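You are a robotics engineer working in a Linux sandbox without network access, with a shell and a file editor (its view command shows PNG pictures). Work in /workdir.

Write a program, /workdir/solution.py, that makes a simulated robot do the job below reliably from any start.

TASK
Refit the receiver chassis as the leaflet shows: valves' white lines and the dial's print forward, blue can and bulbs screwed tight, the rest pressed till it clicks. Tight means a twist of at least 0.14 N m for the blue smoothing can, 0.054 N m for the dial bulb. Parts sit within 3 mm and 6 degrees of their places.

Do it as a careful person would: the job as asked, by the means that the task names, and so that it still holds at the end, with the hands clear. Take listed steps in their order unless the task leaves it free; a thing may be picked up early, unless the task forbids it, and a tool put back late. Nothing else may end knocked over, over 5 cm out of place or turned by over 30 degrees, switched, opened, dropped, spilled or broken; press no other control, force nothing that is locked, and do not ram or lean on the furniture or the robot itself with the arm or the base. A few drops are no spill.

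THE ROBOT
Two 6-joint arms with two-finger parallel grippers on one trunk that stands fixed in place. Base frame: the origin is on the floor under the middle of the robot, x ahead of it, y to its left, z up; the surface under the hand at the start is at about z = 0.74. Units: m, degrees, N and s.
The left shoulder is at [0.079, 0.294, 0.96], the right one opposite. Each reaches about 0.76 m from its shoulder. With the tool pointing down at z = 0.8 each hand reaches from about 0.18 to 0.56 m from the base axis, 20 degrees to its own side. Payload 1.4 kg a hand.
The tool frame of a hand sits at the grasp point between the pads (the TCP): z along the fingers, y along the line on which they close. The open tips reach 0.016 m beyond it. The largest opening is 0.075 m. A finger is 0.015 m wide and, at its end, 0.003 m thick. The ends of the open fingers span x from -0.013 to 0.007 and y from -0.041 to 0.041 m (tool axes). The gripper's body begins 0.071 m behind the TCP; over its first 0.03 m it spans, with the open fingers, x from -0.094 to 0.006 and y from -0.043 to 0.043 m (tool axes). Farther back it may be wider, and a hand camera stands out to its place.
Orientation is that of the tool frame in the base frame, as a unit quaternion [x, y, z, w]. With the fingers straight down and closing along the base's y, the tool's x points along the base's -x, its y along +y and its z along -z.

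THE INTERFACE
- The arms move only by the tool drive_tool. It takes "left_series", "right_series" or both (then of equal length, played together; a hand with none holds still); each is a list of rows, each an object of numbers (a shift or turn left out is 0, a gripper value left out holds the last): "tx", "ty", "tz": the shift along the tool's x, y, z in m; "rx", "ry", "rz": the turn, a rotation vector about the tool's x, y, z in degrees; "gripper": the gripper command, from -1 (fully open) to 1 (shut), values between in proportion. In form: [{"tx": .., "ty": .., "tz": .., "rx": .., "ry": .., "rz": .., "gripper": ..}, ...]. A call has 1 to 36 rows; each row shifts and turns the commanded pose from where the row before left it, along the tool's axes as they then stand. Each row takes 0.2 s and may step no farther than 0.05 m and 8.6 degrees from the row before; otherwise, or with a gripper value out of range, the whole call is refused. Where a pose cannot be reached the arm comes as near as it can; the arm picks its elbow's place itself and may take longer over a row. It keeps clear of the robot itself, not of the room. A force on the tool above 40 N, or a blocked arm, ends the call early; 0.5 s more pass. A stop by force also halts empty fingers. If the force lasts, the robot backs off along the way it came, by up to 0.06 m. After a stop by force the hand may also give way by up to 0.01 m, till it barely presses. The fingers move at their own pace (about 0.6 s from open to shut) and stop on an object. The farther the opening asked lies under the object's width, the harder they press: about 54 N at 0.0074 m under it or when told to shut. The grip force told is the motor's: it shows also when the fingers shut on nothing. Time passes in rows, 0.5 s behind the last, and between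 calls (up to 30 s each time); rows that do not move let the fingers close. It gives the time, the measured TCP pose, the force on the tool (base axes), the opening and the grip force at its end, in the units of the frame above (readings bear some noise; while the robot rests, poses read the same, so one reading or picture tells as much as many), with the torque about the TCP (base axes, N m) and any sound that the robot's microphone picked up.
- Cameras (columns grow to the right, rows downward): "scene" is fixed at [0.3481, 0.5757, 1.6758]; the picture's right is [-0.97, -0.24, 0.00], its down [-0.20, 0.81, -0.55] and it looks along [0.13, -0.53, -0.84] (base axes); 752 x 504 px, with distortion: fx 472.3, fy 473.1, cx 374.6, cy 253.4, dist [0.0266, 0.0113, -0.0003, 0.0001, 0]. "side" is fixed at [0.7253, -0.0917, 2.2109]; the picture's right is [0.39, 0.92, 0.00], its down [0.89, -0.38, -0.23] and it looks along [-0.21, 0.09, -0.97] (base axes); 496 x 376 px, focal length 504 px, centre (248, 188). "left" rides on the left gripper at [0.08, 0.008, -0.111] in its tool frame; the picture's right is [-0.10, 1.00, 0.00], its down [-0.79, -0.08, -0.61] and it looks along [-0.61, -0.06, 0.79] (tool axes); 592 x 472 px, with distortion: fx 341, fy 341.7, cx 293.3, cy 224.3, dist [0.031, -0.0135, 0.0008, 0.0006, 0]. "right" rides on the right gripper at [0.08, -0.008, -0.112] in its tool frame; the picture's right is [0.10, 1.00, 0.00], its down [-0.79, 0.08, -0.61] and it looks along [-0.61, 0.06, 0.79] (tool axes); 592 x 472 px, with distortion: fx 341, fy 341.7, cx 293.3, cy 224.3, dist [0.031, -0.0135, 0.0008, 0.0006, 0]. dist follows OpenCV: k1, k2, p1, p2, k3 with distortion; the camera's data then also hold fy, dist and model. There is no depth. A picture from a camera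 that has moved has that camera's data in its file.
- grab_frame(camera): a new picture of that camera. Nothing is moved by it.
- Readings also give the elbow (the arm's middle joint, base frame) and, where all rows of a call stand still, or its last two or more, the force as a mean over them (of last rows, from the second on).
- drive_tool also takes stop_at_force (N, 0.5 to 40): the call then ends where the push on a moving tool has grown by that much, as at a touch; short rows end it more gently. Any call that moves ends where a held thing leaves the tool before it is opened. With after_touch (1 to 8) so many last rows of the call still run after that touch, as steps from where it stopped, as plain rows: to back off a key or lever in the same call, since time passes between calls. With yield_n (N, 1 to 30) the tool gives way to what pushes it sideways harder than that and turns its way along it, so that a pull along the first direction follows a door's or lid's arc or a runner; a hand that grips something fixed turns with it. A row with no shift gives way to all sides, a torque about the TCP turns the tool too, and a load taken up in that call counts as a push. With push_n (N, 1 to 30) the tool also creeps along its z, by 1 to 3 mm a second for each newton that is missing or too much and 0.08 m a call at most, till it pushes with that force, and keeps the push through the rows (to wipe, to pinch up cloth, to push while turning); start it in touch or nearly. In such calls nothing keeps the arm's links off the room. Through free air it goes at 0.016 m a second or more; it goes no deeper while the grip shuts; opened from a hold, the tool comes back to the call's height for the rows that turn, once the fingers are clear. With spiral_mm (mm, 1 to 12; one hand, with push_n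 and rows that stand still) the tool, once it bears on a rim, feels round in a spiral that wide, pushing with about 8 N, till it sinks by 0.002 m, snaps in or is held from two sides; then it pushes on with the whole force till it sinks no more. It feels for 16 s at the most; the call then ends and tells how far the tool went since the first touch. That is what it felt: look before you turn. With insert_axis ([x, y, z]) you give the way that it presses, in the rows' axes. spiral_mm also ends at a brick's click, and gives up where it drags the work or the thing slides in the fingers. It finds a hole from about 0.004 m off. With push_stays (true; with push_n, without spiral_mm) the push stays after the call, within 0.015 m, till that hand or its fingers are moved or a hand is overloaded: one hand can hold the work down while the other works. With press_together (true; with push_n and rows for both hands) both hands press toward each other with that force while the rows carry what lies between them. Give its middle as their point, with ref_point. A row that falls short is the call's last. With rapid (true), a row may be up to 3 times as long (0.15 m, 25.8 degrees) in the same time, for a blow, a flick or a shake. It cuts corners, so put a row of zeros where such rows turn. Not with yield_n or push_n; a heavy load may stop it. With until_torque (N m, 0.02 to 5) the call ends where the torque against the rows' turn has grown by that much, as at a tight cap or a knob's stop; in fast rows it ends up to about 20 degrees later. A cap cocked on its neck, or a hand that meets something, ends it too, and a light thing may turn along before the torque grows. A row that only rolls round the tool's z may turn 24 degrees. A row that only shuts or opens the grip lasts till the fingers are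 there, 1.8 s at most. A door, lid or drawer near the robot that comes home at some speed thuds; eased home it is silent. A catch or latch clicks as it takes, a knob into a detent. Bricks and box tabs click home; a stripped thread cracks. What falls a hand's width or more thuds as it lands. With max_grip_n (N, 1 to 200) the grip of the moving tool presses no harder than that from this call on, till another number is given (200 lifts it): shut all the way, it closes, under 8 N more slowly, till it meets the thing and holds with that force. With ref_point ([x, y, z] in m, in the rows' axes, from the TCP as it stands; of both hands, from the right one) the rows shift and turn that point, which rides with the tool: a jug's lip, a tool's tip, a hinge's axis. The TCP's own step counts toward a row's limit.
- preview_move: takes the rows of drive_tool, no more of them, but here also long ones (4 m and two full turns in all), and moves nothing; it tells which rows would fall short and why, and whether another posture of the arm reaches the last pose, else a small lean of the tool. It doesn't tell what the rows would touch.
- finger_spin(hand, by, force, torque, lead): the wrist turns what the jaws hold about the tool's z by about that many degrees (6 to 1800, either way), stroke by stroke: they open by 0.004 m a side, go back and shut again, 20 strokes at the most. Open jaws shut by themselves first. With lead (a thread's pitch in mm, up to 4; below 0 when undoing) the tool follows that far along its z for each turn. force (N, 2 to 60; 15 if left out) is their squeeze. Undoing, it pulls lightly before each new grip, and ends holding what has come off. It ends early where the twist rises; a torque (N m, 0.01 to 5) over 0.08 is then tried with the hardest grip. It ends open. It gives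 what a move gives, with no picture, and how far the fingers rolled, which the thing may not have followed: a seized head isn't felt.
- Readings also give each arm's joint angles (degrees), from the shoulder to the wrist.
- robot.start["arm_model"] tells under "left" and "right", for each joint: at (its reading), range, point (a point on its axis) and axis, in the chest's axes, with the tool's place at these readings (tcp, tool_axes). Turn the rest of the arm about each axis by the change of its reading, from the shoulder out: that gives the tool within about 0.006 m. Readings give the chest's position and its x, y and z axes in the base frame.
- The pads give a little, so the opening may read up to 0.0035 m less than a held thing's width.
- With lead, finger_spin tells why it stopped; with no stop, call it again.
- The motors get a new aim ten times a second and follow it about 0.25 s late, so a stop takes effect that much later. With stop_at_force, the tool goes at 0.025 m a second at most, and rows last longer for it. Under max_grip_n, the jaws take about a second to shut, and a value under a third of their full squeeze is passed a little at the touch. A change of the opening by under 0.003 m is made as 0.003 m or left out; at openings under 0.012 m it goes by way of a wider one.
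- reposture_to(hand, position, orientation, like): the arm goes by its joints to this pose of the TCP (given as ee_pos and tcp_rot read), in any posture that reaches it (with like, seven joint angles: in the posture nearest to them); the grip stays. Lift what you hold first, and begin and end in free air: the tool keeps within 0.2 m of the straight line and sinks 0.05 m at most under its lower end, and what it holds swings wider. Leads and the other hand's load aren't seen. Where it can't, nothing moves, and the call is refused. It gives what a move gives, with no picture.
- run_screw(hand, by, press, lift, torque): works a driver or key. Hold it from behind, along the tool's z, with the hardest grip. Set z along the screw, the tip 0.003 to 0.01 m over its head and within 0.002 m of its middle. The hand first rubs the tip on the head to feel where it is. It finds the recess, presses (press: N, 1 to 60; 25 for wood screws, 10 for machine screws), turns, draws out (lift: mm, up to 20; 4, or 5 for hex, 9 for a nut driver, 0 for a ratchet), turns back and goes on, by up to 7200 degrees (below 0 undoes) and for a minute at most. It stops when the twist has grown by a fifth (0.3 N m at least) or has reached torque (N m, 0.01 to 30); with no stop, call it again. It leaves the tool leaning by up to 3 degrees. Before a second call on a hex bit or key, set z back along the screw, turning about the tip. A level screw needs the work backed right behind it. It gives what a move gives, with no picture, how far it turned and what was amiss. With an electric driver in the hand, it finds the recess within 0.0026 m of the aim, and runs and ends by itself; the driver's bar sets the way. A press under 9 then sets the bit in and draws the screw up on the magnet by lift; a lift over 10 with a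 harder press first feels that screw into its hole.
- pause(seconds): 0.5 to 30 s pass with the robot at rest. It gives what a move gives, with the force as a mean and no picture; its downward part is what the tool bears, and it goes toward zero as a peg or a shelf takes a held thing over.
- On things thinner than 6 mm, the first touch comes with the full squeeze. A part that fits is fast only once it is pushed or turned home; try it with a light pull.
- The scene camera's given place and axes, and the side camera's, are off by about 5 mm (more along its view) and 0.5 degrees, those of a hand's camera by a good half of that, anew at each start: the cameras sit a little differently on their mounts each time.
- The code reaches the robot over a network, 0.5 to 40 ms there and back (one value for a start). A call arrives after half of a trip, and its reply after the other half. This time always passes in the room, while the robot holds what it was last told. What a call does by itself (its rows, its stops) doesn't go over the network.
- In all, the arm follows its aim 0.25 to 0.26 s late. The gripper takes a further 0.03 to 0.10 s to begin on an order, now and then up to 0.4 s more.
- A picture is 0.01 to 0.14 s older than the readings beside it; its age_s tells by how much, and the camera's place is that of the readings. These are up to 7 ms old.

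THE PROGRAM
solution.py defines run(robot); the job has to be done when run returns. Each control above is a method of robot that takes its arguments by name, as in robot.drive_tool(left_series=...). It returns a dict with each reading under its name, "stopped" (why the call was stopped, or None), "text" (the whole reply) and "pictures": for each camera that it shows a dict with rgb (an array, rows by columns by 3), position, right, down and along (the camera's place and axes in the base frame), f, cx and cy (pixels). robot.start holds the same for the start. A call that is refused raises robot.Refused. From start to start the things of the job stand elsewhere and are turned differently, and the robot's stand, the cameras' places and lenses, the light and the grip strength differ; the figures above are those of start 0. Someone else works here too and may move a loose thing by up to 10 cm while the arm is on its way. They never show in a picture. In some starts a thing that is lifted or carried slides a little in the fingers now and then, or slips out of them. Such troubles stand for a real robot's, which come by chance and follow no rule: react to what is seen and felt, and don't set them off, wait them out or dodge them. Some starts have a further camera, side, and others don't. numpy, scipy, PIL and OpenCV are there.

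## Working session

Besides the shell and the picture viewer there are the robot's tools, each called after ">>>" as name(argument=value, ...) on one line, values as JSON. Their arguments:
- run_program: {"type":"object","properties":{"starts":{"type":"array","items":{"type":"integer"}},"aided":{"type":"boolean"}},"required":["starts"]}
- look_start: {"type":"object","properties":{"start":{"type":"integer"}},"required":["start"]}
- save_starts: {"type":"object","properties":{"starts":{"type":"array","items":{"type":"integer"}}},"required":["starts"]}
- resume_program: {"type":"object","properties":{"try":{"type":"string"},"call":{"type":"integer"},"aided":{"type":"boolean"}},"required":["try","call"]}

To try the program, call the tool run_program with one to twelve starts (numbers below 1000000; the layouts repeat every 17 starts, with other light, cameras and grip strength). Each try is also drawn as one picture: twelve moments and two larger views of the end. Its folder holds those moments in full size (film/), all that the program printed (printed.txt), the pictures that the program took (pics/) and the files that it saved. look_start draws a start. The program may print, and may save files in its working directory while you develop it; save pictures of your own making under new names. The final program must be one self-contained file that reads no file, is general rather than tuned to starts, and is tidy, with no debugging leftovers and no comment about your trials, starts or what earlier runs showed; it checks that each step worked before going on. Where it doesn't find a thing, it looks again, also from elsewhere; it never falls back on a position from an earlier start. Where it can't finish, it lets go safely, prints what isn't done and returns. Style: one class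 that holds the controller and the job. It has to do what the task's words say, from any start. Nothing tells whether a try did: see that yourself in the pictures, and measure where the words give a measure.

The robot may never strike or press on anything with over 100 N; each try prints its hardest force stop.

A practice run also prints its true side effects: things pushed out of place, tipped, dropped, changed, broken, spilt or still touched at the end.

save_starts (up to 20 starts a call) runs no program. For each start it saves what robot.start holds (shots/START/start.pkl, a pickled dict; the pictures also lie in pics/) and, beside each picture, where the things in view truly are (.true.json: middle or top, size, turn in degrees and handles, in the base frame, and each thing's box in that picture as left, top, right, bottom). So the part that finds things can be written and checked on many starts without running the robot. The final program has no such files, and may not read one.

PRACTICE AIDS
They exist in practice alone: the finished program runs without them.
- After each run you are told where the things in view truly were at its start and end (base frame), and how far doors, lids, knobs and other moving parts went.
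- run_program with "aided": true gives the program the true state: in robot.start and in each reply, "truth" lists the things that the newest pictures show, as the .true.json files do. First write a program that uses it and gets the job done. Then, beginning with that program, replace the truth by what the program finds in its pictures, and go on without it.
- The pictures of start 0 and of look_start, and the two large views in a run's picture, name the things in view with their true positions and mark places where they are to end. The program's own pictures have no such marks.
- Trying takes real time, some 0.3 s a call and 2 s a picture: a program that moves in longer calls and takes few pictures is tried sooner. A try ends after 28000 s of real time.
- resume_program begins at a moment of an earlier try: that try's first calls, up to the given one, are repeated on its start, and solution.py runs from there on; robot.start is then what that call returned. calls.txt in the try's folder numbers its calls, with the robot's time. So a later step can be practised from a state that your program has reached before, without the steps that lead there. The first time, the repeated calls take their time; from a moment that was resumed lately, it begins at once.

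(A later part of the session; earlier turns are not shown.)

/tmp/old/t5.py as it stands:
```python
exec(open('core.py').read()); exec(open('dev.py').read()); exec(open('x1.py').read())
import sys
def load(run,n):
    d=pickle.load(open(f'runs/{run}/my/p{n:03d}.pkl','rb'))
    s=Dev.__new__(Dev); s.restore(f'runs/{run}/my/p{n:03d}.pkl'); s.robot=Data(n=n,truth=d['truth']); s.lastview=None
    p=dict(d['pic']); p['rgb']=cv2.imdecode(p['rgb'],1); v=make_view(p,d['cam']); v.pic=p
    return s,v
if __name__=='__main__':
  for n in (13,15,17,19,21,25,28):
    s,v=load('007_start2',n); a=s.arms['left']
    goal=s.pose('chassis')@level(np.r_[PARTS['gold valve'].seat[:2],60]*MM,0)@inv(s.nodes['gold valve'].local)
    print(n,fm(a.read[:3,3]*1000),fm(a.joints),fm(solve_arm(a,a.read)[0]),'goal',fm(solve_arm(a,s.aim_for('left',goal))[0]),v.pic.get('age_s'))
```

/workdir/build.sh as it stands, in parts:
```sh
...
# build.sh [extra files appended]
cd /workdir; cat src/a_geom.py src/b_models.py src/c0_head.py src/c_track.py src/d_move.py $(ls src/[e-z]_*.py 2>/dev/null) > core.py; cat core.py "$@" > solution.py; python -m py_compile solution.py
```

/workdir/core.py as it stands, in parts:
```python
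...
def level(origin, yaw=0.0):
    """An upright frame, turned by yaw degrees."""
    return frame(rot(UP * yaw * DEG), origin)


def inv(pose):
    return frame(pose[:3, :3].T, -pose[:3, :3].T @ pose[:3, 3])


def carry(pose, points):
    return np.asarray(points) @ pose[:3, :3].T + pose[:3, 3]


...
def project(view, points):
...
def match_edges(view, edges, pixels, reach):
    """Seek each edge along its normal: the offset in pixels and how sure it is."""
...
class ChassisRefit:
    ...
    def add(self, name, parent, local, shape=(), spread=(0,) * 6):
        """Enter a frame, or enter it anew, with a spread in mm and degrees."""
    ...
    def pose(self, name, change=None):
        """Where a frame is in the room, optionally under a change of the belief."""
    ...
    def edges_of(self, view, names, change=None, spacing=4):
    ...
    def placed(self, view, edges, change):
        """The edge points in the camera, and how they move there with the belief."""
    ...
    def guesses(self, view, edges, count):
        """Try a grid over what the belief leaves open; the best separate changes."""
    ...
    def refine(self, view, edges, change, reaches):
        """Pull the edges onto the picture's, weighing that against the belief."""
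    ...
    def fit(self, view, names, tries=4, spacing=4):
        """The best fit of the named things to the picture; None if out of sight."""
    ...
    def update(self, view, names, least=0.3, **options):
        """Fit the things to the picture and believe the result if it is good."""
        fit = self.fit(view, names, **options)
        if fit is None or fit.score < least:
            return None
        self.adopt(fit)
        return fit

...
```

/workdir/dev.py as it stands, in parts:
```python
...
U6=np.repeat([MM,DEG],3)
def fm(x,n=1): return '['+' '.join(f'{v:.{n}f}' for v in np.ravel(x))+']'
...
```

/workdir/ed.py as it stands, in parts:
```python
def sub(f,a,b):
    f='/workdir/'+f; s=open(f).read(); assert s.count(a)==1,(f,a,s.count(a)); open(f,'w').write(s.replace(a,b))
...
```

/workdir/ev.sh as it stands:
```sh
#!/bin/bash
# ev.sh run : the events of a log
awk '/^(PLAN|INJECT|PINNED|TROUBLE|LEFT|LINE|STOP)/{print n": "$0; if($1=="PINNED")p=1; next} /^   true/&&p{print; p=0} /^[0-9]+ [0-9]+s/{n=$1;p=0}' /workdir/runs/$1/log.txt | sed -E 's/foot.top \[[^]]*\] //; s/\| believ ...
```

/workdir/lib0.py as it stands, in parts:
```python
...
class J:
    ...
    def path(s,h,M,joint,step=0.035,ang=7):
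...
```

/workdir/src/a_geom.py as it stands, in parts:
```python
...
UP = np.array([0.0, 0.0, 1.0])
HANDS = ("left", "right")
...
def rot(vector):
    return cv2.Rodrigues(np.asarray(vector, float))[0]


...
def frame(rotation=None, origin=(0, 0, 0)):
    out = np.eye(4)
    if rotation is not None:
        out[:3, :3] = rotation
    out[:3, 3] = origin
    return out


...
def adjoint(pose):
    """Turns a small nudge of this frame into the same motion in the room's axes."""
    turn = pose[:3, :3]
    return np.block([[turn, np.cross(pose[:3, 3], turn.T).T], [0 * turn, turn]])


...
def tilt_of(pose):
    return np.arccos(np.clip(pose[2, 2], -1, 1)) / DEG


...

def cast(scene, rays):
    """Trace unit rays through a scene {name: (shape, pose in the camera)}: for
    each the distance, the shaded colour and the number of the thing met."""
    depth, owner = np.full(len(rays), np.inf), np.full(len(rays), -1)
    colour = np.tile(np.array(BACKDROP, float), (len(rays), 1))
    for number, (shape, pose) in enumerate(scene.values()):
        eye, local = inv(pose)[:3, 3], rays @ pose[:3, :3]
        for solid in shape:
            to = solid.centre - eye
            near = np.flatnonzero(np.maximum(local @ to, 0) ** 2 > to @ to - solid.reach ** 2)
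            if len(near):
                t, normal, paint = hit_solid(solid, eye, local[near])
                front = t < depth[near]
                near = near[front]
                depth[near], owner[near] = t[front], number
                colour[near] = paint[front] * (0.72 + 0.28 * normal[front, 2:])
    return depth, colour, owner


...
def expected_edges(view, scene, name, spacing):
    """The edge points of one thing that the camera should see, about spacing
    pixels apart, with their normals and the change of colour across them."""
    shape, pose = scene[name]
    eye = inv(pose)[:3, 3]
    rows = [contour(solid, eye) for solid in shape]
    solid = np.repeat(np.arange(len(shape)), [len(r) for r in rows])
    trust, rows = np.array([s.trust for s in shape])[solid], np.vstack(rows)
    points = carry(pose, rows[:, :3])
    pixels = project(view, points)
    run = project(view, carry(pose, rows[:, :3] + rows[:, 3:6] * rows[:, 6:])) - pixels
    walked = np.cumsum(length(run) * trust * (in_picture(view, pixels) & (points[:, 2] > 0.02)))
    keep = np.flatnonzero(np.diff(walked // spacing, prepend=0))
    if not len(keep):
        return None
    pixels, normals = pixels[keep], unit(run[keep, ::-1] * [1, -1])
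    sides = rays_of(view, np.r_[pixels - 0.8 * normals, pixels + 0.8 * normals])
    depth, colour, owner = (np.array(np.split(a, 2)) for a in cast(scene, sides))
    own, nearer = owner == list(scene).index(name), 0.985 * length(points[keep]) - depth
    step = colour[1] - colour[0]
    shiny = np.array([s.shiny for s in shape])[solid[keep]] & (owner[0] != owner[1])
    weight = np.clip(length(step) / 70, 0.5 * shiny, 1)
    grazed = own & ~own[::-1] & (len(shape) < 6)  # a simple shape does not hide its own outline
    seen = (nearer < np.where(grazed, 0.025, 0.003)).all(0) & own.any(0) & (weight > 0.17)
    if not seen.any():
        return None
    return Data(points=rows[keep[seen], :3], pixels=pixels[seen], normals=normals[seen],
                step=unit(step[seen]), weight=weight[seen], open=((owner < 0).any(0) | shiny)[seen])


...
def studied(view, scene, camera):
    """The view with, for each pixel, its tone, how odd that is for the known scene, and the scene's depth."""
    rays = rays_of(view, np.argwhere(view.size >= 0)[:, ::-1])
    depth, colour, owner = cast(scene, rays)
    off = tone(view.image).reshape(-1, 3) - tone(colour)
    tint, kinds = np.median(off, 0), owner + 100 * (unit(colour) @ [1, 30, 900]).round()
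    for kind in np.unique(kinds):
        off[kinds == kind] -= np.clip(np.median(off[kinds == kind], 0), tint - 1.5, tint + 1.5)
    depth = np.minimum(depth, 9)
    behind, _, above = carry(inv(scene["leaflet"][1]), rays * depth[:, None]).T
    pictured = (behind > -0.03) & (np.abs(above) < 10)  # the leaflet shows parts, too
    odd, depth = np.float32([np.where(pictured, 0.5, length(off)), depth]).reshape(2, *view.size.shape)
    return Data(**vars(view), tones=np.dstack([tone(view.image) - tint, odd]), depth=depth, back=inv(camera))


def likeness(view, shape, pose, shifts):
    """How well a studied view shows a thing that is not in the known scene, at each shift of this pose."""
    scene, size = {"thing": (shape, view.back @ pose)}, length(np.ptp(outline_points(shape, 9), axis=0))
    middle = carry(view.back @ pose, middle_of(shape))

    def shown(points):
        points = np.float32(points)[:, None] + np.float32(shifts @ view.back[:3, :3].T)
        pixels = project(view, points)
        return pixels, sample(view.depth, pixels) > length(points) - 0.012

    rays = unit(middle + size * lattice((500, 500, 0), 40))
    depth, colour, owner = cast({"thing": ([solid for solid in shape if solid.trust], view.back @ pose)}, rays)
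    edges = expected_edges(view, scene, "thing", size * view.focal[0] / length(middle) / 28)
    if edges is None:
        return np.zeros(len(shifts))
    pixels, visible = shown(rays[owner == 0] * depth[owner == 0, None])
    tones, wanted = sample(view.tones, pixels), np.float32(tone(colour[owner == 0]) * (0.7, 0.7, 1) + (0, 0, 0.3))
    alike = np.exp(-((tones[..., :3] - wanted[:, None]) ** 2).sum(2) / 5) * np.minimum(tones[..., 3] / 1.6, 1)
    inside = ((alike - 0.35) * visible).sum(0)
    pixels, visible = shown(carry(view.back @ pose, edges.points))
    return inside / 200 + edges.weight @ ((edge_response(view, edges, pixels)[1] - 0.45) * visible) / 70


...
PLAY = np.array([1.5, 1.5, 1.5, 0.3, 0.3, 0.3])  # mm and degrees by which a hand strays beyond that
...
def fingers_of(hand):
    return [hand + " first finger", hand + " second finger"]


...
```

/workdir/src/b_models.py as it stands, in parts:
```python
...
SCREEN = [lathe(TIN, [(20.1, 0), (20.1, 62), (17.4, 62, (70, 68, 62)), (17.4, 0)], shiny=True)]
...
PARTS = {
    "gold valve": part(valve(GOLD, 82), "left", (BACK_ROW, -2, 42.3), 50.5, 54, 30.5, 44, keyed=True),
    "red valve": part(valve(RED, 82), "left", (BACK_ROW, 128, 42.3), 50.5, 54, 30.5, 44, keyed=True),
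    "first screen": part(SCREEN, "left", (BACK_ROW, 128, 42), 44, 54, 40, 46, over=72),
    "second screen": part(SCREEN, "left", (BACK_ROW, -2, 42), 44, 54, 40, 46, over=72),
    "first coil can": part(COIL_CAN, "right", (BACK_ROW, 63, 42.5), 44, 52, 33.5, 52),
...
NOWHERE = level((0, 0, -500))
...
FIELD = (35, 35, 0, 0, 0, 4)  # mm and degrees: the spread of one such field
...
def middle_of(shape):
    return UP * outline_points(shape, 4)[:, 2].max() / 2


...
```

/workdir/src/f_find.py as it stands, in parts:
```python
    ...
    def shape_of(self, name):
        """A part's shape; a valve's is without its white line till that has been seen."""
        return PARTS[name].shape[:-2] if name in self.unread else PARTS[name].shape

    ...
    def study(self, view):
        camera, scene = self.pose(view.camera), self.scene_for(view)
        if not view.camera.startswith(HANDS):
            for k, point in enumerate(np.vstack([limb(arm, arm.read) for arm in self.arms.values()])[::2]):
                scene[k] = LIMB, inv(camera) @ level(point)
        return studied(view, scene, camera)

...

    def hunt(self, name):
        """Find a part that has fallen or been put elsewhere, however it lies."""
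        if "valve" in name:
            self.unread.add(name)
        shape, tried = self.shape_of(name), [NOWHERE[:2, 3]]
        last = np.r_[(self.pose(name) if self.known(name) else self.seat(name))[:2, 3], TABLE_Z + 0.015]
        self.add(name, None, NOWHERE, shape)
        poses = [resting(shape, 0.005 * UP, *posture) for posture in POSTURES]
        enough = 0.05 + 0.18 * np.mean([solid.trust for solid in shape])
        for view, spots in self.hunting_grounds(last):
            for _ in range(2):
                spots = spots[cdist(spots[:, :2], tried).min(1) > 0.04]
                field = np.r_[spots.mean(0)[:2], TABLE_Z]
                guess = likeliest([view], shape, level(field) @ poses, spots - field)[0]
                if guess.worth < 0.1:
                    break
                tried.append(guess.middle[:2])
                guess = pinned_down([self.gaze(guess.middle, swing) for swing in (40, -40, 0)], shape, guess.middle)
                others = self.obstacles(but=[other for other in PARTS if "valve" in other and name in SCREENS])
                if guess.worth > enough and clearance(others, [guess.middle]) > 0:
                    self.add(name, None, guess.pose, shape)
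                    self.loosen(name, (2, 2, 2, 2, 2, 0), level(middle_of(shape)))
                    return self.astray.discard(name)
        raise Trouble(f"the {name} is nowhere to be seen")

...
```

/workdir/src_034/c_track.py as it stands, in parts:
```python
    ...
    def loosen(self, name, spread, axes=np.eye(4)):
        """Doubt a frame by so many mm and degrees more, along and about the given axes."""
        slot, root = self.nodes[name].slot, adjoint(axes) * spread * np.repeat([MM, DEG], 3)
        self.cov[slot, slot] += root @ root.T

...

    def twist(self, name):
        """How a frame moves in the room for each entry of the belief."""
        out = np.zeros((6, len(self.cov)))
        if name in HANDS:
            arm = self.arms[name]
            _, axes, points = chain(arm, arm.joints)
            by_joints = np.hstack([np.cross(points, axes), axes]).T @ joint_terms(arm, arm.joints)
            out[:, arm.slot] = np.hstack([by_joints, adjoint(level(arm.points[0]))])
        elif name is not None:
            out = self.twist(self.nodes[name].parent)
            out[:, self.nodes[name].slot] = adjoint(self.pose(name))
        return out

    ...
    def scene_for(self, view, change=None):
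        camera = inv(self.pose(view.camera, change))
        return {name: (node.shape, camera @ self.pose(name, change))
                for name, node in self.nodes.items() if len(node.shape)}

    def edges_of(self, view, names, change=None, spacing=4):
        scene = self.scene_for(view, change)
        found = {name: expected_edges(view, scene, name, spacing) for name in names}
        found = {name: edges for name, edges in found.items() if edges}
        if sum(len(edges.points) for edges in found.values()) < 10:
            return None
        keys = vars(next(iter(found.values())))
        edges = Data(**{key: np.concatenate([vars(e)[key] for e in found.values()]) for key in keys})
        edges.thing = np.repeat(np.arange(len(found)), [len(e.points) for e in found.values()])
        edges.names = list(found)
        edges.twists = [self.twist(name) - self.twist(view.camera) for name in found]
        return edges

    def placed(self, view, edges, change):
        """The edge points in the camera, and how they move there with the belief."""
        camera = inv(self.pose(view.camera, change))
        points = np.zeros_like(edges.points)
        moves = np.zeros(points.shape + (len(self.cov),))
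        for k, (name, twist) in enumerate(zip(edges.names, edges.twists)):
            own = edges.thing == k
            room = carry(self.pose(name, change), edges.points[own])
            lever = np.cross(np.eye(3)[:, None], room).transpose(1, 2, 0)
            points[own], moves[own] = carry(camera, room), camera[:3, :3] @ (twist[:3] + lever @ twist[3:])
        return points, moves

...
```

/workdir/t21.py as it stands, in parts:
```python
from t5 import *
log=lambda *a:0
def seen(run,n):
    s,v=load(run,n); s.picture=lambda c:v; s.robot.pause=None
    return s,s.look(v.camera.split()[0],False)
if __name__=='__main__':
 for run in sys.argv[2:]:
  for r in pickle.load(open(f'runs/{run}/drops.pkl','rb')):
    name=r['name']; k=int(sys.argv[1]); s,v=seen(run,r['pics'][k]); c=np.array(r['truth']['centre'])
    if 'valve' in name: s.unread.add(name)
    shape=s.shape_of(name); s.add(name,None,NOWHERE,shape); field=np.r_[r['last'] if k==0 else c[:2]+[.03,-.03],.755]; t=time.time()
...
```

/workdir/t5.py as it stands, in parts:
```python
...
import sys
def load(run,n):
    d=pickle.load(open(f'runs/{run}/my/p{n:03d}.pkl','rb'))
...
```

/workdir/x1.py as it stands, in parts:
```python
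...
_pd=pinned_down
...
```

```bash
cd /workdir; ./ev.sh 037_start42 | sed -n '/PLAN second coil/,$p'; echo; ./ev.sh 037_start44 | sed -n '/PLAN blue/,$p'; echo; ./ev.sh 037_start39 | tail -4;  tail -4 runs/037_start39/log.txt | cut -c1-200; awk '{if($2-t>14)print $1,$2-t,$4; t=$2}' runs/037_start39/calls.txt | tr '\n' ';' | cut -c1-900; grep -c IMPAT runs/037_start39/log.txt
```

```text
137: PLAN second coil can fitting right lean 50 turn 0 yaw 22.5 ease 1.00
143: STOP stops so far: 2 stopped in row 10 (right hand): the held thing left the tool; the commanded pose is now the measured one
145: TROUBLE <run_path>. second coil can is not in the fingers
158: PINNED [556 -340 762] 0.55 [558 -342 757] t85/-8
   T [572 -344 757] yaw 172.0 tilt 90 
158: PLAN second coil can fitting right lean 90 turn 8 yaw 60.0 ease -0.46
158: PLAN second coil can changing right lean 100 turn 15 yaw -15.0 ease 1.00 [296 -73 757] tilt 90 to 44
162: TROUBLE <run_path>. second coil can is not where it was
176: PINNED [555 -342 762] 0.56 [566 -344 757] t90/172
   T [572 -344 757] yaw 172.0 tilt 90 
176: PLAN second coil can fitting right lean 40 turn -75 yaw 97.5 ease -0.69
176: PLAN second coil can changing right lean -80 turn 165 yaw -345.0 ease 0.41 [344 -27 757] tilt 90 to -136
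189: STOP stops so far: 2 stopped in row 26 (right hand): the held thing left the tool; the commanded pose is now the measured one
192: TROUBLE <run_path>. second coil can is not in the fingers
205: PINNED [315 -55 762] 0.56 [315 -54 758] t87/44
   T [327 -50 757] yaw 224.0 tilt 90 
205: PLAN second coil can fitting right lean 70 turn -8 yaw 67.5 ease 0.96
233: STOP stops so far: 3 stopped in row 14 (right hand): the arm was blocked; the commanded pose is now the measured one
235: TROUBLE <run_path>. second coil can does not click home
240: PLAN second coil can fitting right lean 50 turn -45 yaw 67.5 ease 1.00
267: STOP stops so far: 4 stopped in row 13 (right hand): the arm was blocked; the commanded pose is now the measured one
269: TROUBLE <run_path>. second coil can does not click home
274: PLAN second coil can fitting right lean 50 turn -45 yaw 67.5 ease 1.00
301: STOP stops so far: 5 stopped in row 14 (right hand): the arm was blocked; the commanded pose is now the measured one
303: TROUBLE <run_path>. second coil can does not click home

234: PLAN blue can fitting right lean 35 turn 0 yaw 7.5 ease 1.00
242: STOP stopped in row 4 (right hand): the held thing left the tool; the commanded pose is now the measured one
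245: TROUBLE <run_path>. blue can is not in the fingers
258: PINNED [654 -242 771] 0.36 [656 -244 776] t3/0
   T [659 -244 775] yaw -22.0 tilt 180 
258: PLAN blue can fitting right lean 35 turn 8 yaw 0.0 ease 1.00
289: LEFT blue can 
289: PLAN blue can turning right lean 40 turn 52 yaw 0 skew 0 sweep 60.0 ease 0.37
306: TROUBLE <run_path>. blue can is not where it was
317: PLAN blue can turning right lean 40 turn 52 yaw 0 skew 0 sweep 60.0 ease 0.37
320: TROUBLE <run_path>. blue can is not where it was
331: PLAN blue can turning right lean 40 turn 52 yaw 0 skew 0 sweep 60.0 ease 0.37
334: TROUBLE <run_path>. blue can is not where it was

604: LEFT voltage plug snap
604: PLAN first bulb fitting right lean 25 turn 15 yaw 30.0 ease 0.95
626: LEFT first bulb 
626: PLAN first bulb turning left lean -0 turn 52 yaw 0 skew 0 sweep 180.0 ease 0.78
660 2274s l 9 [460.3 89.7 833.2] err z833.2 [0.1 -1.9 6.0 -0.9 -0.5 0.5] F [-1 0 -0] [-0.04 0.08 0.02] gap 13.5 34.4  
661 2277s l 9 [459.4 90.4 831.5] err z831.5 [0.4 -0.5 5.8 -0.9 -0.5 0.5] F [-1 0 1] [0.07 0.01 0.03] gap 13.5 34.0  
TIME UP
661 2277s l 8 [459.4 90.4 831.5] err z831.5 [1.7 -0.5 6.5 -1.6 1.7 35.2] F [-1 0 1] [0.07 0.01 0.03] gap 13.5 34.0  
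5 15.1 drive_tool;117 28.8 drive_tool;123 25.9 drive_tool;133 30.2 drive_tool;140 23.9 drive_tool;143 16.8 drive_tool;149 34.3 drive_tool;155 34.2 drive_tool;162 34.7 drive_tool;168 34.5 drive_tool;177 30.7 drive_tool;183 32.7 drive_tool;190 33.3 drive_tool;196 21.4 drive_tool;204 27 drive_tool;211 24.3 drive_tool;220 26.5 drive_tool;227 23.5 drive_tool;235 25.4 drive_tool;241 20 drive_tool;249 22.9 drive_tool;255 21.3 drive_tool;264 25.3 drive_tool;270 20.6 drive_tool;279 24.7 drive_tool;294 24.7 drive_tool;300 19.7 drive_tool;309 26.9 drive_tool;320 26.9 drive_tool;329 23.6 drive_tool;338 19.4 drive_tool;
0
```

```bash
cd /workdir && grep -E "^(SEEK|PINNED|===|TROUBLE)" runs/037_start39/log.txt | sed -n '1,200p' | sed -n '/second screen/,/enter second screen/p' | cut -c1-90 | awk 'NR<26 || /=== |TROU/' | tr '\n' ';'; grep -c PINNED runs/037_start39/log.txt; grep -A1 PINNED runs/037_start39/log.txt | tail -2 | cut -c1-150
cat > t29.py <<'E'
# t29.py : crops of the three pinning views of every hunt
from t21 import *
import glob
def hunts(pats):
    for d in sorted(sum((glob.glob(f'runs/{p}*') for p in pats),[])):
        txt=open(d+'/log.txt').read()
        for m in re.finditer(r'p(\d+)[lr] [^\n]*\nPINNED \[([^]]*)\][^\n]*\n +true ([a-z ]+) \[([^]]*)\][^\n]*?tilt (\d+)',txt):
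            ps=sorted(int(p[-7:-4]) for p in glob.glob(d+'/my/p???.pkl')); k=ps.index(int(m[1]))
            yield Data(run=d[5:],pics=ps[k-2:k+1],seed=np.array(m[2].split(),float)/1000,name=m[3],c=np.array(m[4].split(),float)/1000,tilt=int(m[5]))
if __name__=='__main__':
    rows=[]
    for h in hunts(sys.argv[1:]):
        row=[]
        for n in h.pics:
            s,v=seen(h.run,n); p=project(v,carry(inv(s.pose(v.camera)),h.c))
            row.append(cv2.resize(cv2.getRectSubPix(v.pic['rgb'],(110,110),tuple(map(float,p)))[::-1,::-1,::-1],None,fx=2,fy=2,interpolation=cv2.INTER_CUBIC))
        rows.append(np.vstack(row)); print(h.run,h.pics,h.name)
    cv2.imwrite('v/a.png',np.hstack(rows))
E
python t29.py 036 037
```

```text
SEEK second screen scene camera False [0 0] 0.0;SEEK second screen side camera False [0 0] 0.0;SEEK can tray scene camera True [530 -253] -4.9;SEEK dial stand scene camera True [602 -377] -68.3;SEEK second screen left camera False [0 0] 0.0;SEEK second screen left camera False [0 0] 0.0;SEEK second screen left camera False [0 0] 0.0;SEEK second screen left camera False [0 0] 0.0;SEEK second screen left camera False [0 0] 0.0;SEEK second screen left camera False [0 0] 0.0;SEEK second screen left camera False [0 0] 0.0;SEEK second screen left camera False [0 0] 0.0;SEEK second screen left camera False [0 0] 0.0;=== fetch gold valve (call 37);=== enter gold valve (call 44);=== press gold valve (call 52);=== fetch red valve (call 58);=== enter red valve (call 65);=== press red valve (call 79);=== fetch first screen (call 85);=== enter first screen (call 92);=== press first screen (call 100);=== fetch second screen (call 106);=== hunt second screen (call 106);PINNED [669 95 779] 0.04 [658 72 827] t32/-36;=== enter second screen (call 344);=== press second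 screen (call 352);=== fetch first coil can (call 357);=== enter first coil can (call 367);=== press first coil can (call 373);=== fetch second coil can (call 379);=== enter second coil can (call 386);=== press second coil can (call 392);=== fetch black valve (call 397);=== enter black valve (call 407);=== press black valve (call 415);=== fetch glass valve (call 420);=== enter glass valve (call 431);=== press glass valve (call 439);=== fetch grey valve (call 444);=== enter grey valve (call 451);=== press grey valve (call 457);=== fetch blue can (call 463);=== enter blue can (call 471);=== screw blue can (call 482);=== fetch tuning drum (call 554);=== enter tuning drum (call 564);=== press tuning drum (call 572);=== fetch voltage plug (call 578);=== enter voltage plug (call 590);=== press voltage plug (call 600);=== fetch first bulb (call 605);=== enter first bulb (call 614);=== screw first bulb (call 627);29
PINNED [615 410 765] 0.68 [606 413 771] t0/0
   true second screen [616 410 771] foot/top [0.74, 0.802] yaw -28.0 tilt 0 | believed [606.5 412.5 770.6] yaw 0.0 tilt 0.0 
036_start37 [151, 153, 155] second coil can
037_start39 [333, 335, 337] second screen
037_start42 [155, 157, 159] second coil can
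037_start42 [173, 175, 177] second coil can
037_start42 [202, 204, 206] second coil can
037_start44 [255, 257, 259] blue can
```

View /workdir/v/a.png

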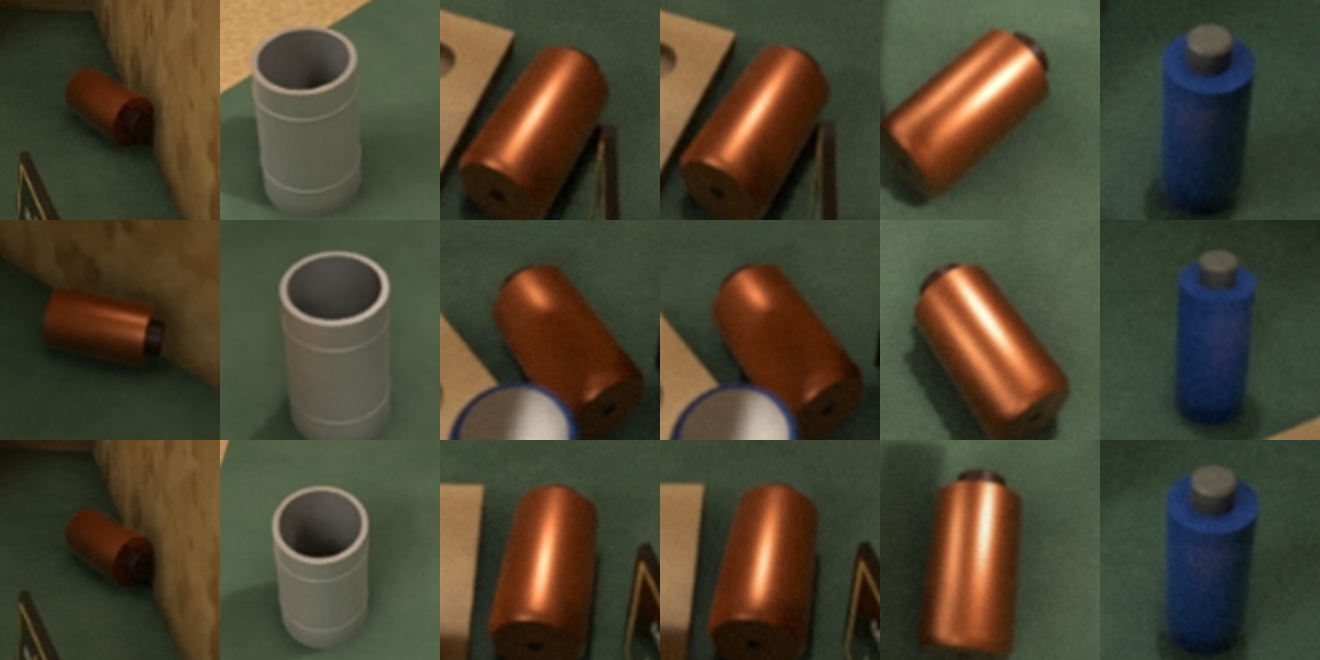

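```bash
cd /workdir && head -150 runs/037_start39/log.txt | grep -E "second screen|SEEK first" | sed -E 's/ *fit (p[0-9]+) second screen/\1/; s/SEEK second screen//' | tr '\n' ';' | cut -c1-1100; echo; grep PINNED runs/037_start39/log.txt | head -14 | sed -E 's/PINNED //; s/\] ([-0-9.]+) .*/] \1/' | tr '\n' ';'; ls runs/037_start39/my | grep '^o0[0-3]' | tr '\n' ' '; python - <<'E'
import cv2,numpy as np,glob
f=sorted(glob.glob('/workdir/runs/037_start39/my/o0[0-3]*.jpg'))
r=lambda p:cv2.resize(cv2.imread(p),(640,470))
cv2.imwrite('/workdir/v/a.png',np.vstack([np.hstack([r(f[0]),r(f[1])]),np.hstack([r(f[8]),r(f[10])])]))
E
```

```text
p4 None ;p4 None ;SEEK first screen scene camera True [493 382] -0.0;p4 None ;p4 None ;p4 None ;p4 0.25 n=106 ;p4 0.16 n=89 ;p4 0.26 n=106 ;p4 0.31 n=70 ;p4 0.19 n=76 ;p4 0.32 n=57 ;p4 0.45 n=43 ;p4 0.20 n=48 ;p4 0.31 n=47 ; scene camera False [0 0] 0.0;p4 None ;p4 None ;p4 None ;p4 0.40 n=36 ;p4 0.39 n=35 ;p4 0.50 n=36 ;p4 None ;p4 0.29 n=32 ;p4 0.62 n=9 ;p4 0.66 n=9 ;p4 0.34 n=26 ;p4 0.57 n=16 ; side camera False [0 0] 0.0;p19 0.19 n=135 ; left camera False [0 0] 0.0;p22 0.25 n=155 ; left camera False [0 0] 0.0;p24 0.13 n=226 ; left camera False [0 0] 0.0;

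[669 95 779] 0.04;[609 40 816] 0.05;[679 0 777] 0.11;[713 -114 836] 0.07;[752 -317 765] -0.04;[514 -3 818] 0.10;[241 118 765] -0.27;[728 120 887] 0.11;[248 -464 774] 0.07;[234 -282 765] -0.15;[458 126 816] 0.10;[500 147 824] 0.08;[425 40 765] 0.05;[585 -99 816] 0.11;o003.jpg o004.jpg o006.jpg o008.jpg o010.jpg o013.jpg o015.jpg o017.jpg o019.jpg o022.jpg o024.jpg o026.jpg o029.jpg o031.jpg o033.jpg o035.jpg o037.jpg o039.jpg 
```

View /workdir/v/a.png

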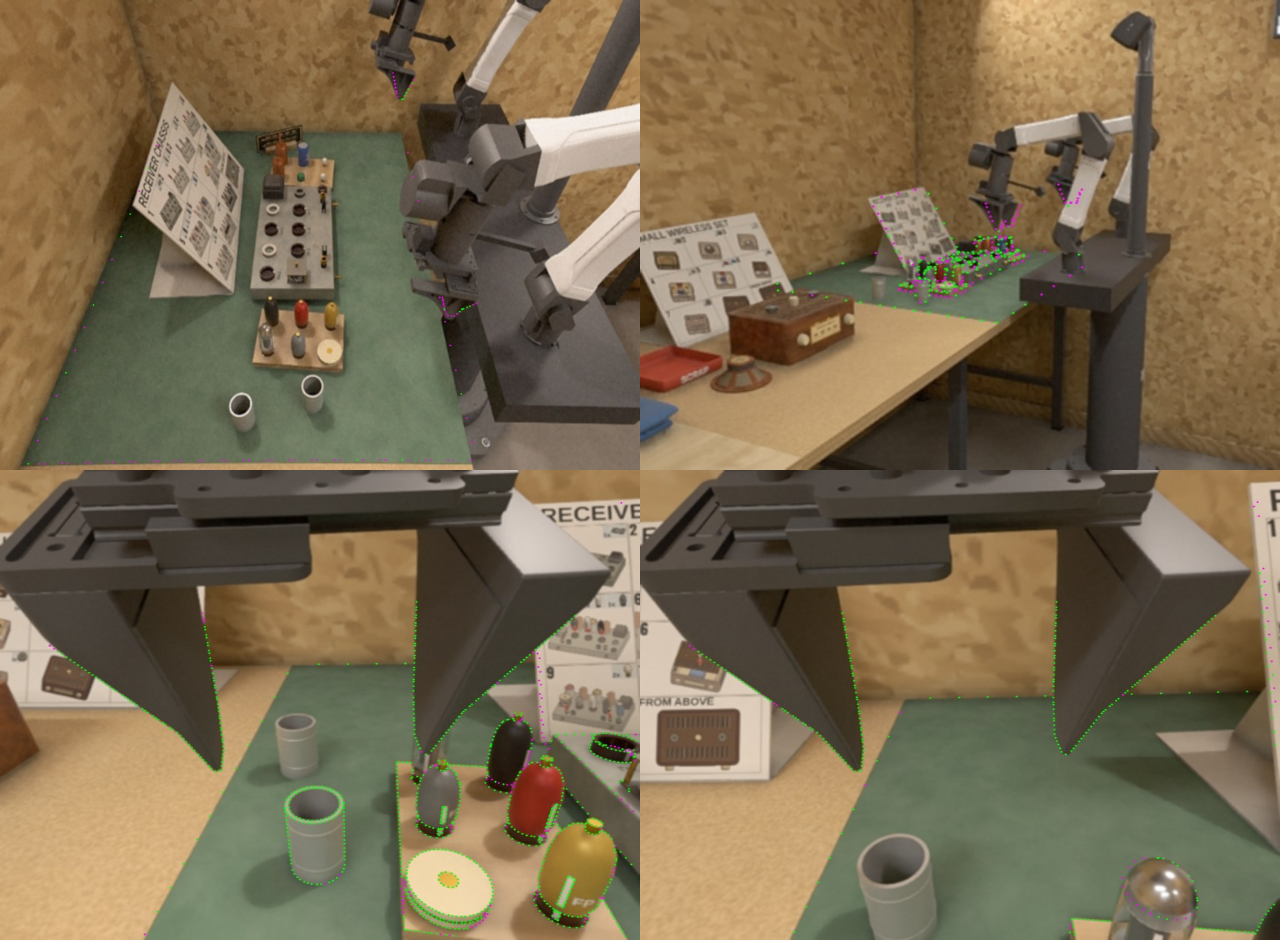

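```bash
cd /workdir && cat > t30.py <<'E'
from t21 import *
s,v=load('037_start39',6); v=load('037_start39',3)[1]; n='second screen'
for x,y in ((.52,.38),(.56,.38),(.6,.38),(.62,.41),(.66,.38),(.7,.38)):
    s.add(n,None,level((x,y,.74)),SCREEN,FIELD); e=s.edges_of(v,[n],spacing=3); G=s.guesses(v,e,4)
    f=s.fit(v,[n],spacing=3)
    print(x,[(fm(s.pose(n,g)[:2,3]*1000,0),round(float(s.refine(v,e,g,(5,3,3)).score),2)) for g in G],'%.2f'%f.score,fm(s.pose(n,f.change)[:2,3]*1000,0))
E
python t30.py; cat t10.py
```

```text
0.52 [('[618 414]', 0.26), ('[492 384]', 0.75)] 0.77 [490 383]
0.56 [('[620 414]', 0.77), ('[490 383]', 0.24)] 0.76 [620 415]
0.6 [('[620 415]', 0.76), ('[492 385]', 0.23)] 0.76 [620 415]
0.62 [('[620 414]', 0.75), ('[493 384]', 0.73)] 0.76 [620 415]
0.66 [('[620 415]', 0.76)] 0.75 [621 415]
0.7 [('[620 415]', 0.16)] 0.20 [617 406]
from t5 import *
os.chdir('/tmp'); ims=[]
class Stop(Exception): pass
for i in map(int,sys.argv[1:]):
    st=pickle.load(open(f'/workdir/shots/{i}/start.pkl','rb'))
    if os.path.exists('log.txt'): os.remove('log.txt')
    s=Dev(Data(start=st,Refused=Exception)); t=time.time()
    vs=[make_view(st['pictures'][c],c) for c in s.fixed]; s.overview=lambda:vs
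    def park(h): raise Stop
    s.park=park
    try: s.survey()
    except Stop: pass
    print(i,f'{time.time()-t:.0f}s',[l[5:-1].replace(' camera','') for l in open('log.txt') if 'SEEK' in l]); ims.append(overlay(s,vs[0],s.standing(),1.2))
cv2.imwrite('/workdir/v/m1.png',np.hstack(ims[:2]))
```

```bash
cd /workdir && cat >> t30.py <<'E'
g=G[0]; sl=s.nodes[n].slot; cs=s.nodes[v.camera].slot
for r in [(),(5,),(5,3),(5,3,3)]:
    c=s.refine(v,e,g,r).change if r else g
    p,_=s.placed(v,e,c); o,su=match_edges(v,e,project(v,p),5)
    print(r,fm(c[sl]/U6),fm(c[cs]/U6,2),'sure %.2f'%su.mean(),fm(np.percentile(o,[10,50,90])))
E
python t30.py | tail -4
```

```text
() [-79.7 34.9 -0.0 0.0 -0.0 9.8] [-0.76 -0.28 0.39 0.00 0.01 0.04] sure 0.88 [-0.7 0.1 0.9]
(5,) [-82.3 27.3 -0.0 0.0 0.0 4.5] [-0.85 -0.45 -0.02 -0.02 0.01 -0.00] sure 0.76 [-4.4 1.0 4.5]
(5, 3) [-83.4 22.9 0.0 0.0 0.0 0.6] [-0.71 -0.21 0.27 0.00 -0.02 0.00] sure 0.50 [-5.5 -1.5 4.8]
(5, 3, 3) [-83.8 23.2 0.0 0.0 0.0 0.3] [-0.75 -0.22 0.24 0.00 -0.02 -0.00] sure 0.49 [-5.5 -1.6 3.5]
```

```bash
cd /workdir && python - <<'E'
from ed import *
f='src/c_track.py'
sub(f,'def twist(self, name):','def twist(self, name, change):')
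sub(f,'''self.twist(self.nodes[name].parent)
            out[:, self.nodes[name].slot] = adjoint(self.pose(name))''','''self.twist(self.nodes[name].parent, change)
            out[:, self.nodes[name].slot] = adjoint(self.pose(name, change))''')
sub(f,'''        edges.twists = [self.twist(name) - self.twist(view.camera) for name in found]
''','')
sub(f,'''        camera = inv(self.pose(view.camera, change))
        points = np.zeros_like''','''        camera, shake = inv(self.pose(view.camera, change)), self.twist(view.camera, change)
        points = np.zeros_like''')
sub(f,'''        for k, (name, twist) in enumerate(zip(edges.names, edges.twists)):
            own = edges.thing == k
''','''        for k, name in enumerate(edges.names):
            own, twist = edges.thing == k, self.twist(name, change) - shake
''')
f='src/a_geom.py'
sub(f,'behind, _, above = carry','behind, aside, _ = carry')
sub(f,'(np.abs(above) < 10)','(np.abs(aside) < 0.23)')
f='src/f_find.py'
sub(f,'''    def hunt(self, name):''','''    def sharpened(self, name, views, pose):
        """Fit a part's edges, from about this pose, in several studied views: how well they agree, and its pose then."""
        shape, scores = self.shape_of(name), []
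        self.add(name, None, pose, shape)
        for view in views * 2:
            if len(scores) % len(views) == 0:
                self.loosen(name, np.array([3, 3, 5, 4, 4, 0]) / (1 + len(scores)), level(middle_of(shape)))
            self.add("earlier camera", None, inv(view.back), spread=PLAY / 2)
            fit = self.update(Data(**{**vars(view), "camera": "earlier camera"}), [name], 0.25, spacing=3)
            scores.append(fit.score if fit else 0.2)
        return Data(worth=np.mean(scores[len(views):]), pose=self.pose(name))

    def hunt(self, name):''')
E
./build.sh src/zz_run.txt; python t30.py | head -6 | cut -c1-100
cat > t31.py <<'E'
from t29 import *
H=list(hunts(['033','034','036','037']))
for run in ('032_start15','032_start16'):
    H+=[Data(run=run,pics=r['pics'][1:],name=r['name'],c=np.array(r['truth']['centre']),seed=np.array(r['truth']['centre'])+.015,tilt=r['truth']['tilt']) for r in pickle.load(open(f'runs/{run}/drops.pkl','rb')) if 'dial' not in r['name']]
def flip(shape): return frame(rot((0,np.pi,0)),2*middle_of(shape))
if __name__=='__main__':
  for h in H[int(sys.argv[1])::2]:
    V=[]; name=h.name
    for n in h.pics: s,v=seen(h.run,n); s.add(name,None,NOWHERE,PARTS[name].shape); V.append(s.study(v))
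    if 'valve' in name: s.unread.add(name)
    shape=s.shape_of(name); cf=f'/tmp/pin_{h.run}_{n}.pkl'
    if not os.path.exists(cf): pickle.dump(_pd(V,shape,h.seed),open(cf,'wb'))
    g=pickle.load(open(cf,'rb')); t=time.time()
    R=[s.sharpened(name,V,p) for p in (g.pose,g.pose@flip(shape))]
    print(h.run[-2:],n,name[-11:],h.tilt,'%.2f t%.0f'%(g.worth,tilt_of(g.pose)),*['| %.2f %s t%.0f'%(r.worth,fm((carry(r.pose,middle_of(shape))-h.c)*1000,0),tilt_of(r.pose)) for r in R],'FLIP'*bool(R[1].worth>R[0].worth),flush=True)
E
sed -i 's/^H=list/import t5; _pd=t5._pd\nH=list/' t31.py
python t31.py 0 > /tmp/a 2>&1 & python t31.py 1 > /tmp/b 2>&1; wait; cat /tmp/a /tmp/b | sort -k3
```

```text
0.52 [('[618 414]', 0.75), ('[492 384]', 0.75)] 0.76 [619 415]
0.56 [('[620 414]', 0.77), ('[490 383]', 0.76)] 0.76 [620 415]
0.6 [('[620 415]', 0.76), ('[492 385]', 0.74)] 0.76 [620 415]
0.62 [('[620 414]', 0.75), ('[493 384]', 0.73)] 0.76 [620 415]
0.66 [('[620 415]', 0.76)] 0.76 [621 415]
0.7 [('[620 415]', 0.78)] 0.75 [621 415]
                                                                     ~~~~~~~~^^^^^^^^^^^
                                                                     ~~~~~~~~^^^^^^^^^^^
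    H=list(hunts(['033','034','036','037']))
    H=list(hunts(['033','034','036','037']))
ValueError: 1023 is not in list
ValueError: 1023 is not in list
  File "/workdir/t31.py", line 3, in <module>
  File "/workdir/t31.py", line 3, in <module>
  File "/workdir/t29.py", line 8, in hunts
  File "/workdir/t29.py", line 8, in hunts
    ps=sorted(int(p[-7:-4]) for p in glob.glob(d+'/my/p???.pkl')); k=ps.index(int(m[1]))
    ps=sorted(int(p[-7:-4]) for p in glob.glob(d+'/my/p???.pkl')); k=ps.index(int(m[1]))
Traceback (most recent call last):
Traceback (most recent call last):
```

```bash
cd /workdir && sed -i "s|int(p\[-7:-4\]) for p in glob.glob(d+'/my/p???.pkl')|int(p.split('/')[-1][1:-4]) for p in glob.glob(d+'/my/p*.pkl')|" t29.py && (timeout 560 python t31.py 0 > /tmp/a 2>&1 & timeout 560 python t31.py 1 > /tmp/b 2>&1; wait; cat /tmp/a /tmp/b | sort -k4)
```

```text
18 2917 first bulb 19 0.28 t24 | 0.58 [4 3 1] t26 | 0.27 [4 -3 -2] t156 
18 2855 first bulb 19 0.30 t93 | 0.43 [7 -5 3] t99 | 0.32 [3 10 5] t88 
18 2748 first bulb 25 0.27 t24 | 0.51 [7 1 -2] t25 | 0.22 [10 -7 -6] t156 
18 3042 second bulb 81 0.50 t83 | 0.60 [4 5 -0] t81 | 0.51 [-2 -8 2] t100 
18 3188 second bulb 82 0.62 t83 | 0.62 [3 3 -0] t78 | 0.50 [6 -10 2] t100 
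44 259 blue can 180 0.36 t3 | 0.36 [-3 -0 -7] t3 | 0.32 [-1 0 -10] t180 
18 2280 blue can 90 0.68 t88 | 0.53 [4 3 1] t89 | 0.44 [12 -2 -2] t90 
18 2404 blue can 90 0.71 t90 | 0.38 [-0 2 1] t90 | 0.32 [9 6 -1] t91 
18 1438 st coil can 0 0.47 t0 | 0.67 [3 5 1] t0 | 0.65 [4 5 -5] t180 
19 234 nd coil can 106 0.64 t107 | 0.49 [2 -1 1] t107 | 0.40 [8 -2 -0] t74 
18 1486 nd coil can 110 0.44 t110 | 0.39 [3 4 2] t110 | 0.25 [8 5 -0] t70 
21 423 nd coil can 65 0.68 t65 | 0.49 [1 -2 1] t66 | 0.32 [-5 -8 4] t111 
42 177 nd coil can 90 0.55 t87 | 0.47 [-7 0 1] t91 | 0.38 [-13 2 -0] t91 
42 206 nd coil can 90 0.56 t88 | 0.42 [-13 -4 1] t86 | 0.50 [-6 2 0] t90 FLIP
42 159 nd coil can 90 0.56 t90 | 0.48 [-7 1 1] t91 | 0.35 [-14 2 -1] t85 
37 155 nd coil can 90 0.72 t87 | 0.48 [6 -3 -2] t90 | 0.38 [14 1 -2] t92 
19 265 nd coil can 90 0.80 t90 | 0.59 [1 -2 -1] t90 | 0.40 [7 4 -4] t90 
18 2660 oltage plug 88 0.75 t87 | 0.68 [4 4 1] t87 | 0.43 [-2 7 1] t94 
18 1023 irst screen 0 0.09 t87 | 0.20 [101 -143 -10] t86 | 0.20 [101 -143 -10] t94 
39 337 cond screen 0 1.06 t0 | 0.82 [-10 3 -0] t0 | 0.59 [-9 3 -1] t177 
18 1158 cond screen 90 0.07 t0 | 0.20 [180 -494 15] t0 | 0.20 [180 -494 15] t180 
18 1226 cond screen 90 0.08 t84 | 0.20 [184 -498 2] t84 | 0.20 [184 -498 2] t96 
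18 1287 cond screen 90 0.09 t92 | 0.20 [188 -494 15] t92 | 0.20 [188 -494 15] t88 
18 1392 cond screen 90 0.09 t93 | 0.33 [197 -429 21] t98 | 0.40 [182 -439 21] t87 FLIP
19 129 irst screen 90 1.16 t93 | 0.79 [2 -0 -1] t90 | 0.85 [2 -0 -0] t90 FLIP
18 1808 black valve 0 0.42 t0 | 0.63 [3 2 -1] t0 | 0.36 [4 3 -12] t175 
18 1903 glass valve 107 0.22 t102 | 0.59 [1 5 -2] t108 | 0.33 [-4 5 1] t73 
18 1875 glass valve 107 0.25 t107 | 0.60 [1 3 -2] t107 | 0.35 [-4 5 1] t73 
18 1684 black valve 109 0.43 t110 | 0.54 [4 4 -3] t110 | 0.32 [-9 8 2] t70 
18 1743 black valve 92 0.61 t94 | 0.48 [4 2 -2] t93 | 0.32 [6 -0 -3] t82 
18 901 red valve 93 0.46 t92 | 0.47 [4 1 -3] t93 | 0.23 [4 2 -2] t86 
18 934 red valve 93 0.55 t93 | 0.54 [4 1 -1] t94 | 0.30 [4 1 -1] t86 
18 2195 grey valve 93 0.56 t94 | 0.41 [2 2 0] t95 | 0.20 [2 2 2] t86 
18 2069 grey valve 97 0.54 t97 | 0.43 [3 1 -0] t98 | 0.20 [3 1 1] t83 
18 2132 grey valve 97 0.54 t97 | 0.43 [3 2 -0] t98 | 0.20 [2 2 1] t83 
18 2006 grey valve 97 0.65 t95 | 0.58 [2 3 -3] t97 | 0.23 [-9 5 -0] t92 
```

```bash
cd /workdir && cat > t32.py <<'E'
from t21 import *
import glob
out=[]
for run in ('037_start38','037_start48','036_start36'):
    for p in sorted(glob.glob(f'runs/{run}/my/p*.pkl'))[8::14]:
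        s,v=load(run,int(p[-7:-4])); h=v.camera.split()[0]
        if h not in HANDS: continue
        f=s.fit(v,fingers_of(h)); out.append([f.score,*(carry(inv(s.pose(v.camera,f.change))@s.pose(h+' hand',f.change),np.zeros(3))*1000)])
np.save(sys.argv[1],out); print(np.mean(out,0))
E
python t32.py /tmp/f0; python - <<'E'
from ed import *
f='src/a_geom.py'
sub(f,'''def cast(scene, rays):
    """Trace unit rays through a scene {name: (shape, pose in the camera)}: for
    each the distance, the shaded colour and the number of the thing met."""''','''def cast(scene, rays, light=UP):
    """Trace unit rays through a scene {name: (shape, pose in the camera)}: for
    each the distance, the colour in this light and the number of the thing met."""''')
sub(f,'(0.72 + 0.28 * normal[front, 2:])','(0.72 + 0.28 * normal[front] @ (light @ pose[:3, :3]))[:, None]')
sub(f,'for a in cast(scene, sides))','for a in cast(scene, sides, view.pose[2, :3]))')
sub(f,'''    depth, colour, owner = cast({"thing": ([solid for solid in shape if solid.trust], view.back @ pose)}, rays)
''','''    opaque = [solid for solid in shape if solid.trust]
    depth, colour, owner = cast({"thing": (opaque, view.back @ pose)}, rays, view.pose[2, :3])
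''')
E
./build.sh src/zz_run.txt; python t32.py /tmp/f1; python -c "
import numpy as np; d=np.load('/tmp/f1.npy')-np.load('/tmp/f0.npy'); print(d.std(0),abs(d).max(0))"
rm /tmp/pin_*; sed -i "s/^def flip/H=[h for h in H if any(k in h.name for k in sys.argv[2:] or ' ') and not ('screen' in h.name and '033' in h.run)]\ndef flip/" t31.py
(timeout 460 python t31.py 0 can bulb drum > /tmp/a 2>&1 & timeout 460 python t31.py 1 can bulb drum > /tmp/b 2>&1; wait; cat /tmp/a /tmp/b | sort -k4)
```

```text
[  0.72  -1.69  -5.99 133.83]
[  0.71  -1.69  -5.99 133.83]
[2.21346907e-02 9.50018366e-05 5.44349189e-05 1.31700311e-04] [0.07276845 0.00048641 0.00018501 0.00062768]
16 425 first bulb 1 0.19 t0 | 0.43 [3 2 0] t2 | 0.30 [2 0 -6] t174 
18 2917 first bulb 19 0.24 t24 | 0.60 [5 4 -1] t29 | 0.32 [5 -1 -4] t156 
18 2855 first bulb 19 0.24 t27 | 0.66 [5 5 -1] t25 | 0.39 [4 0 11] t158 
18 2748 first bulb 25 0.24 t31 | 0.62 [4 5 -1] t32 | 0.47 [4 -1 10] t155 
16 456 second bulb 81 0.40 t79 | 0.45 [3 2 1] t77 | 0.37 [4 15 3] t101 
18 3042 second bulb 81 0.45 t83 | 0.66 [4 4 -0] t78 | 0.54 [-2 -8 2] t100 
18 3188 second bulb 82 0.54 t80 | 0.62 [3 3 -0] t76 | 0.54 [6 -10 2] t100 
15 454 first bulb 83 0.42 t83 | 0.60 [7 -2 -1] t81 | 0.48 [14 10 2] t97 
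15 487 second bulb 83 0.52 t83 | 0.43 [5 -1 -0] t79 | 0.40 [19 -1 2] t98 
44 259 blue can 180 0.46 t180 | 0.50 [-1 0 -1] t179 | 0.36 [-1 0 -10] t1 
18 2280 blue can 90 0.66 t87 | 0.55 [4 3 1] t89 | 0.47 [11 -2 -1] t91 
15 349 blue can 90 0.68 t90 | 0.54 [7 -2 1] t90 | 0.45 [15 2 0] t91 
18 2404 blue can 90 0.70 t90 | 0.45 [0 2 1] t89 | 0.38 [9 6 -1] t91 
16 330 blue can 91 0.39 t88 | 0.42 [4 3 -3] t90 | 0.40 [13 3 -3] t91 
15 212 st coil can 0 0.39 t0 | 0.66 [8 -3 -0] t0 | 0.46 [9 -3 7] t179 
18 1438 st coil can 0 0.40 t0 | 0.67 [3 5 1] t0 | 0.70 [4 5 -5] t180 FLIP
19 234 nd coil can 106 0.54 t108 | 0.52 [2 -1 2] t107 | 0.41 [9 -1 -1] t74 
16 188 nd coil can 108 0.41 t110 | 0.47 [2 3 2] t109 | 0.33 [10 2 -2] t72 
18 1486 nd coil can 110 0.41 t110 | 0.43 [3 4 2] t109 | 0.26 [8 5 -0] t71 
21 423 nd coil can 65 0.57 t67 | 0.54 [1 -2 0] t66 | 0.36 [-2 -5 3] t117 
42 177 nd coil can 90 0.53 t90 | 0.51 [-7 1 1] t91 | 0.39 [-13 2 -0] t91 
42 159 nd coil can 90 0.54 t90 | 0.52 [-7 1 1] t91 | 0.39 [-13 2 -0] t91 
37 155 nd coil can 90 0.55 t87 | 0.47 [6 -3 -2] t90 | 0.43 [14 1 -2] t92 
42 206 nd coil can 90 0.56 t90 | 0.50 [-6 2 0] t91 | 0.41 [-11 -3 -2] t87 
16 160 st coil can 90 0.62 t90 | 0.49 [4 3 -2] t90 | 0.38 [5 12 -4] t89 
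19 265 nd coil can 90 0.69 t90 | 0.52 [1 -2 -1] t90 | 0.43 [7 4 -5] t86 
15 380 tuning drum 0 0.67 t9 | 0.66 [13 -2 -2] t3 | 0.54 [14 -1 6] t168 
16 361 tuning drum 0 0.71 t4 | 0.74 [3 2 -0] t1 | 0.69 [3 2 11] t179 
```

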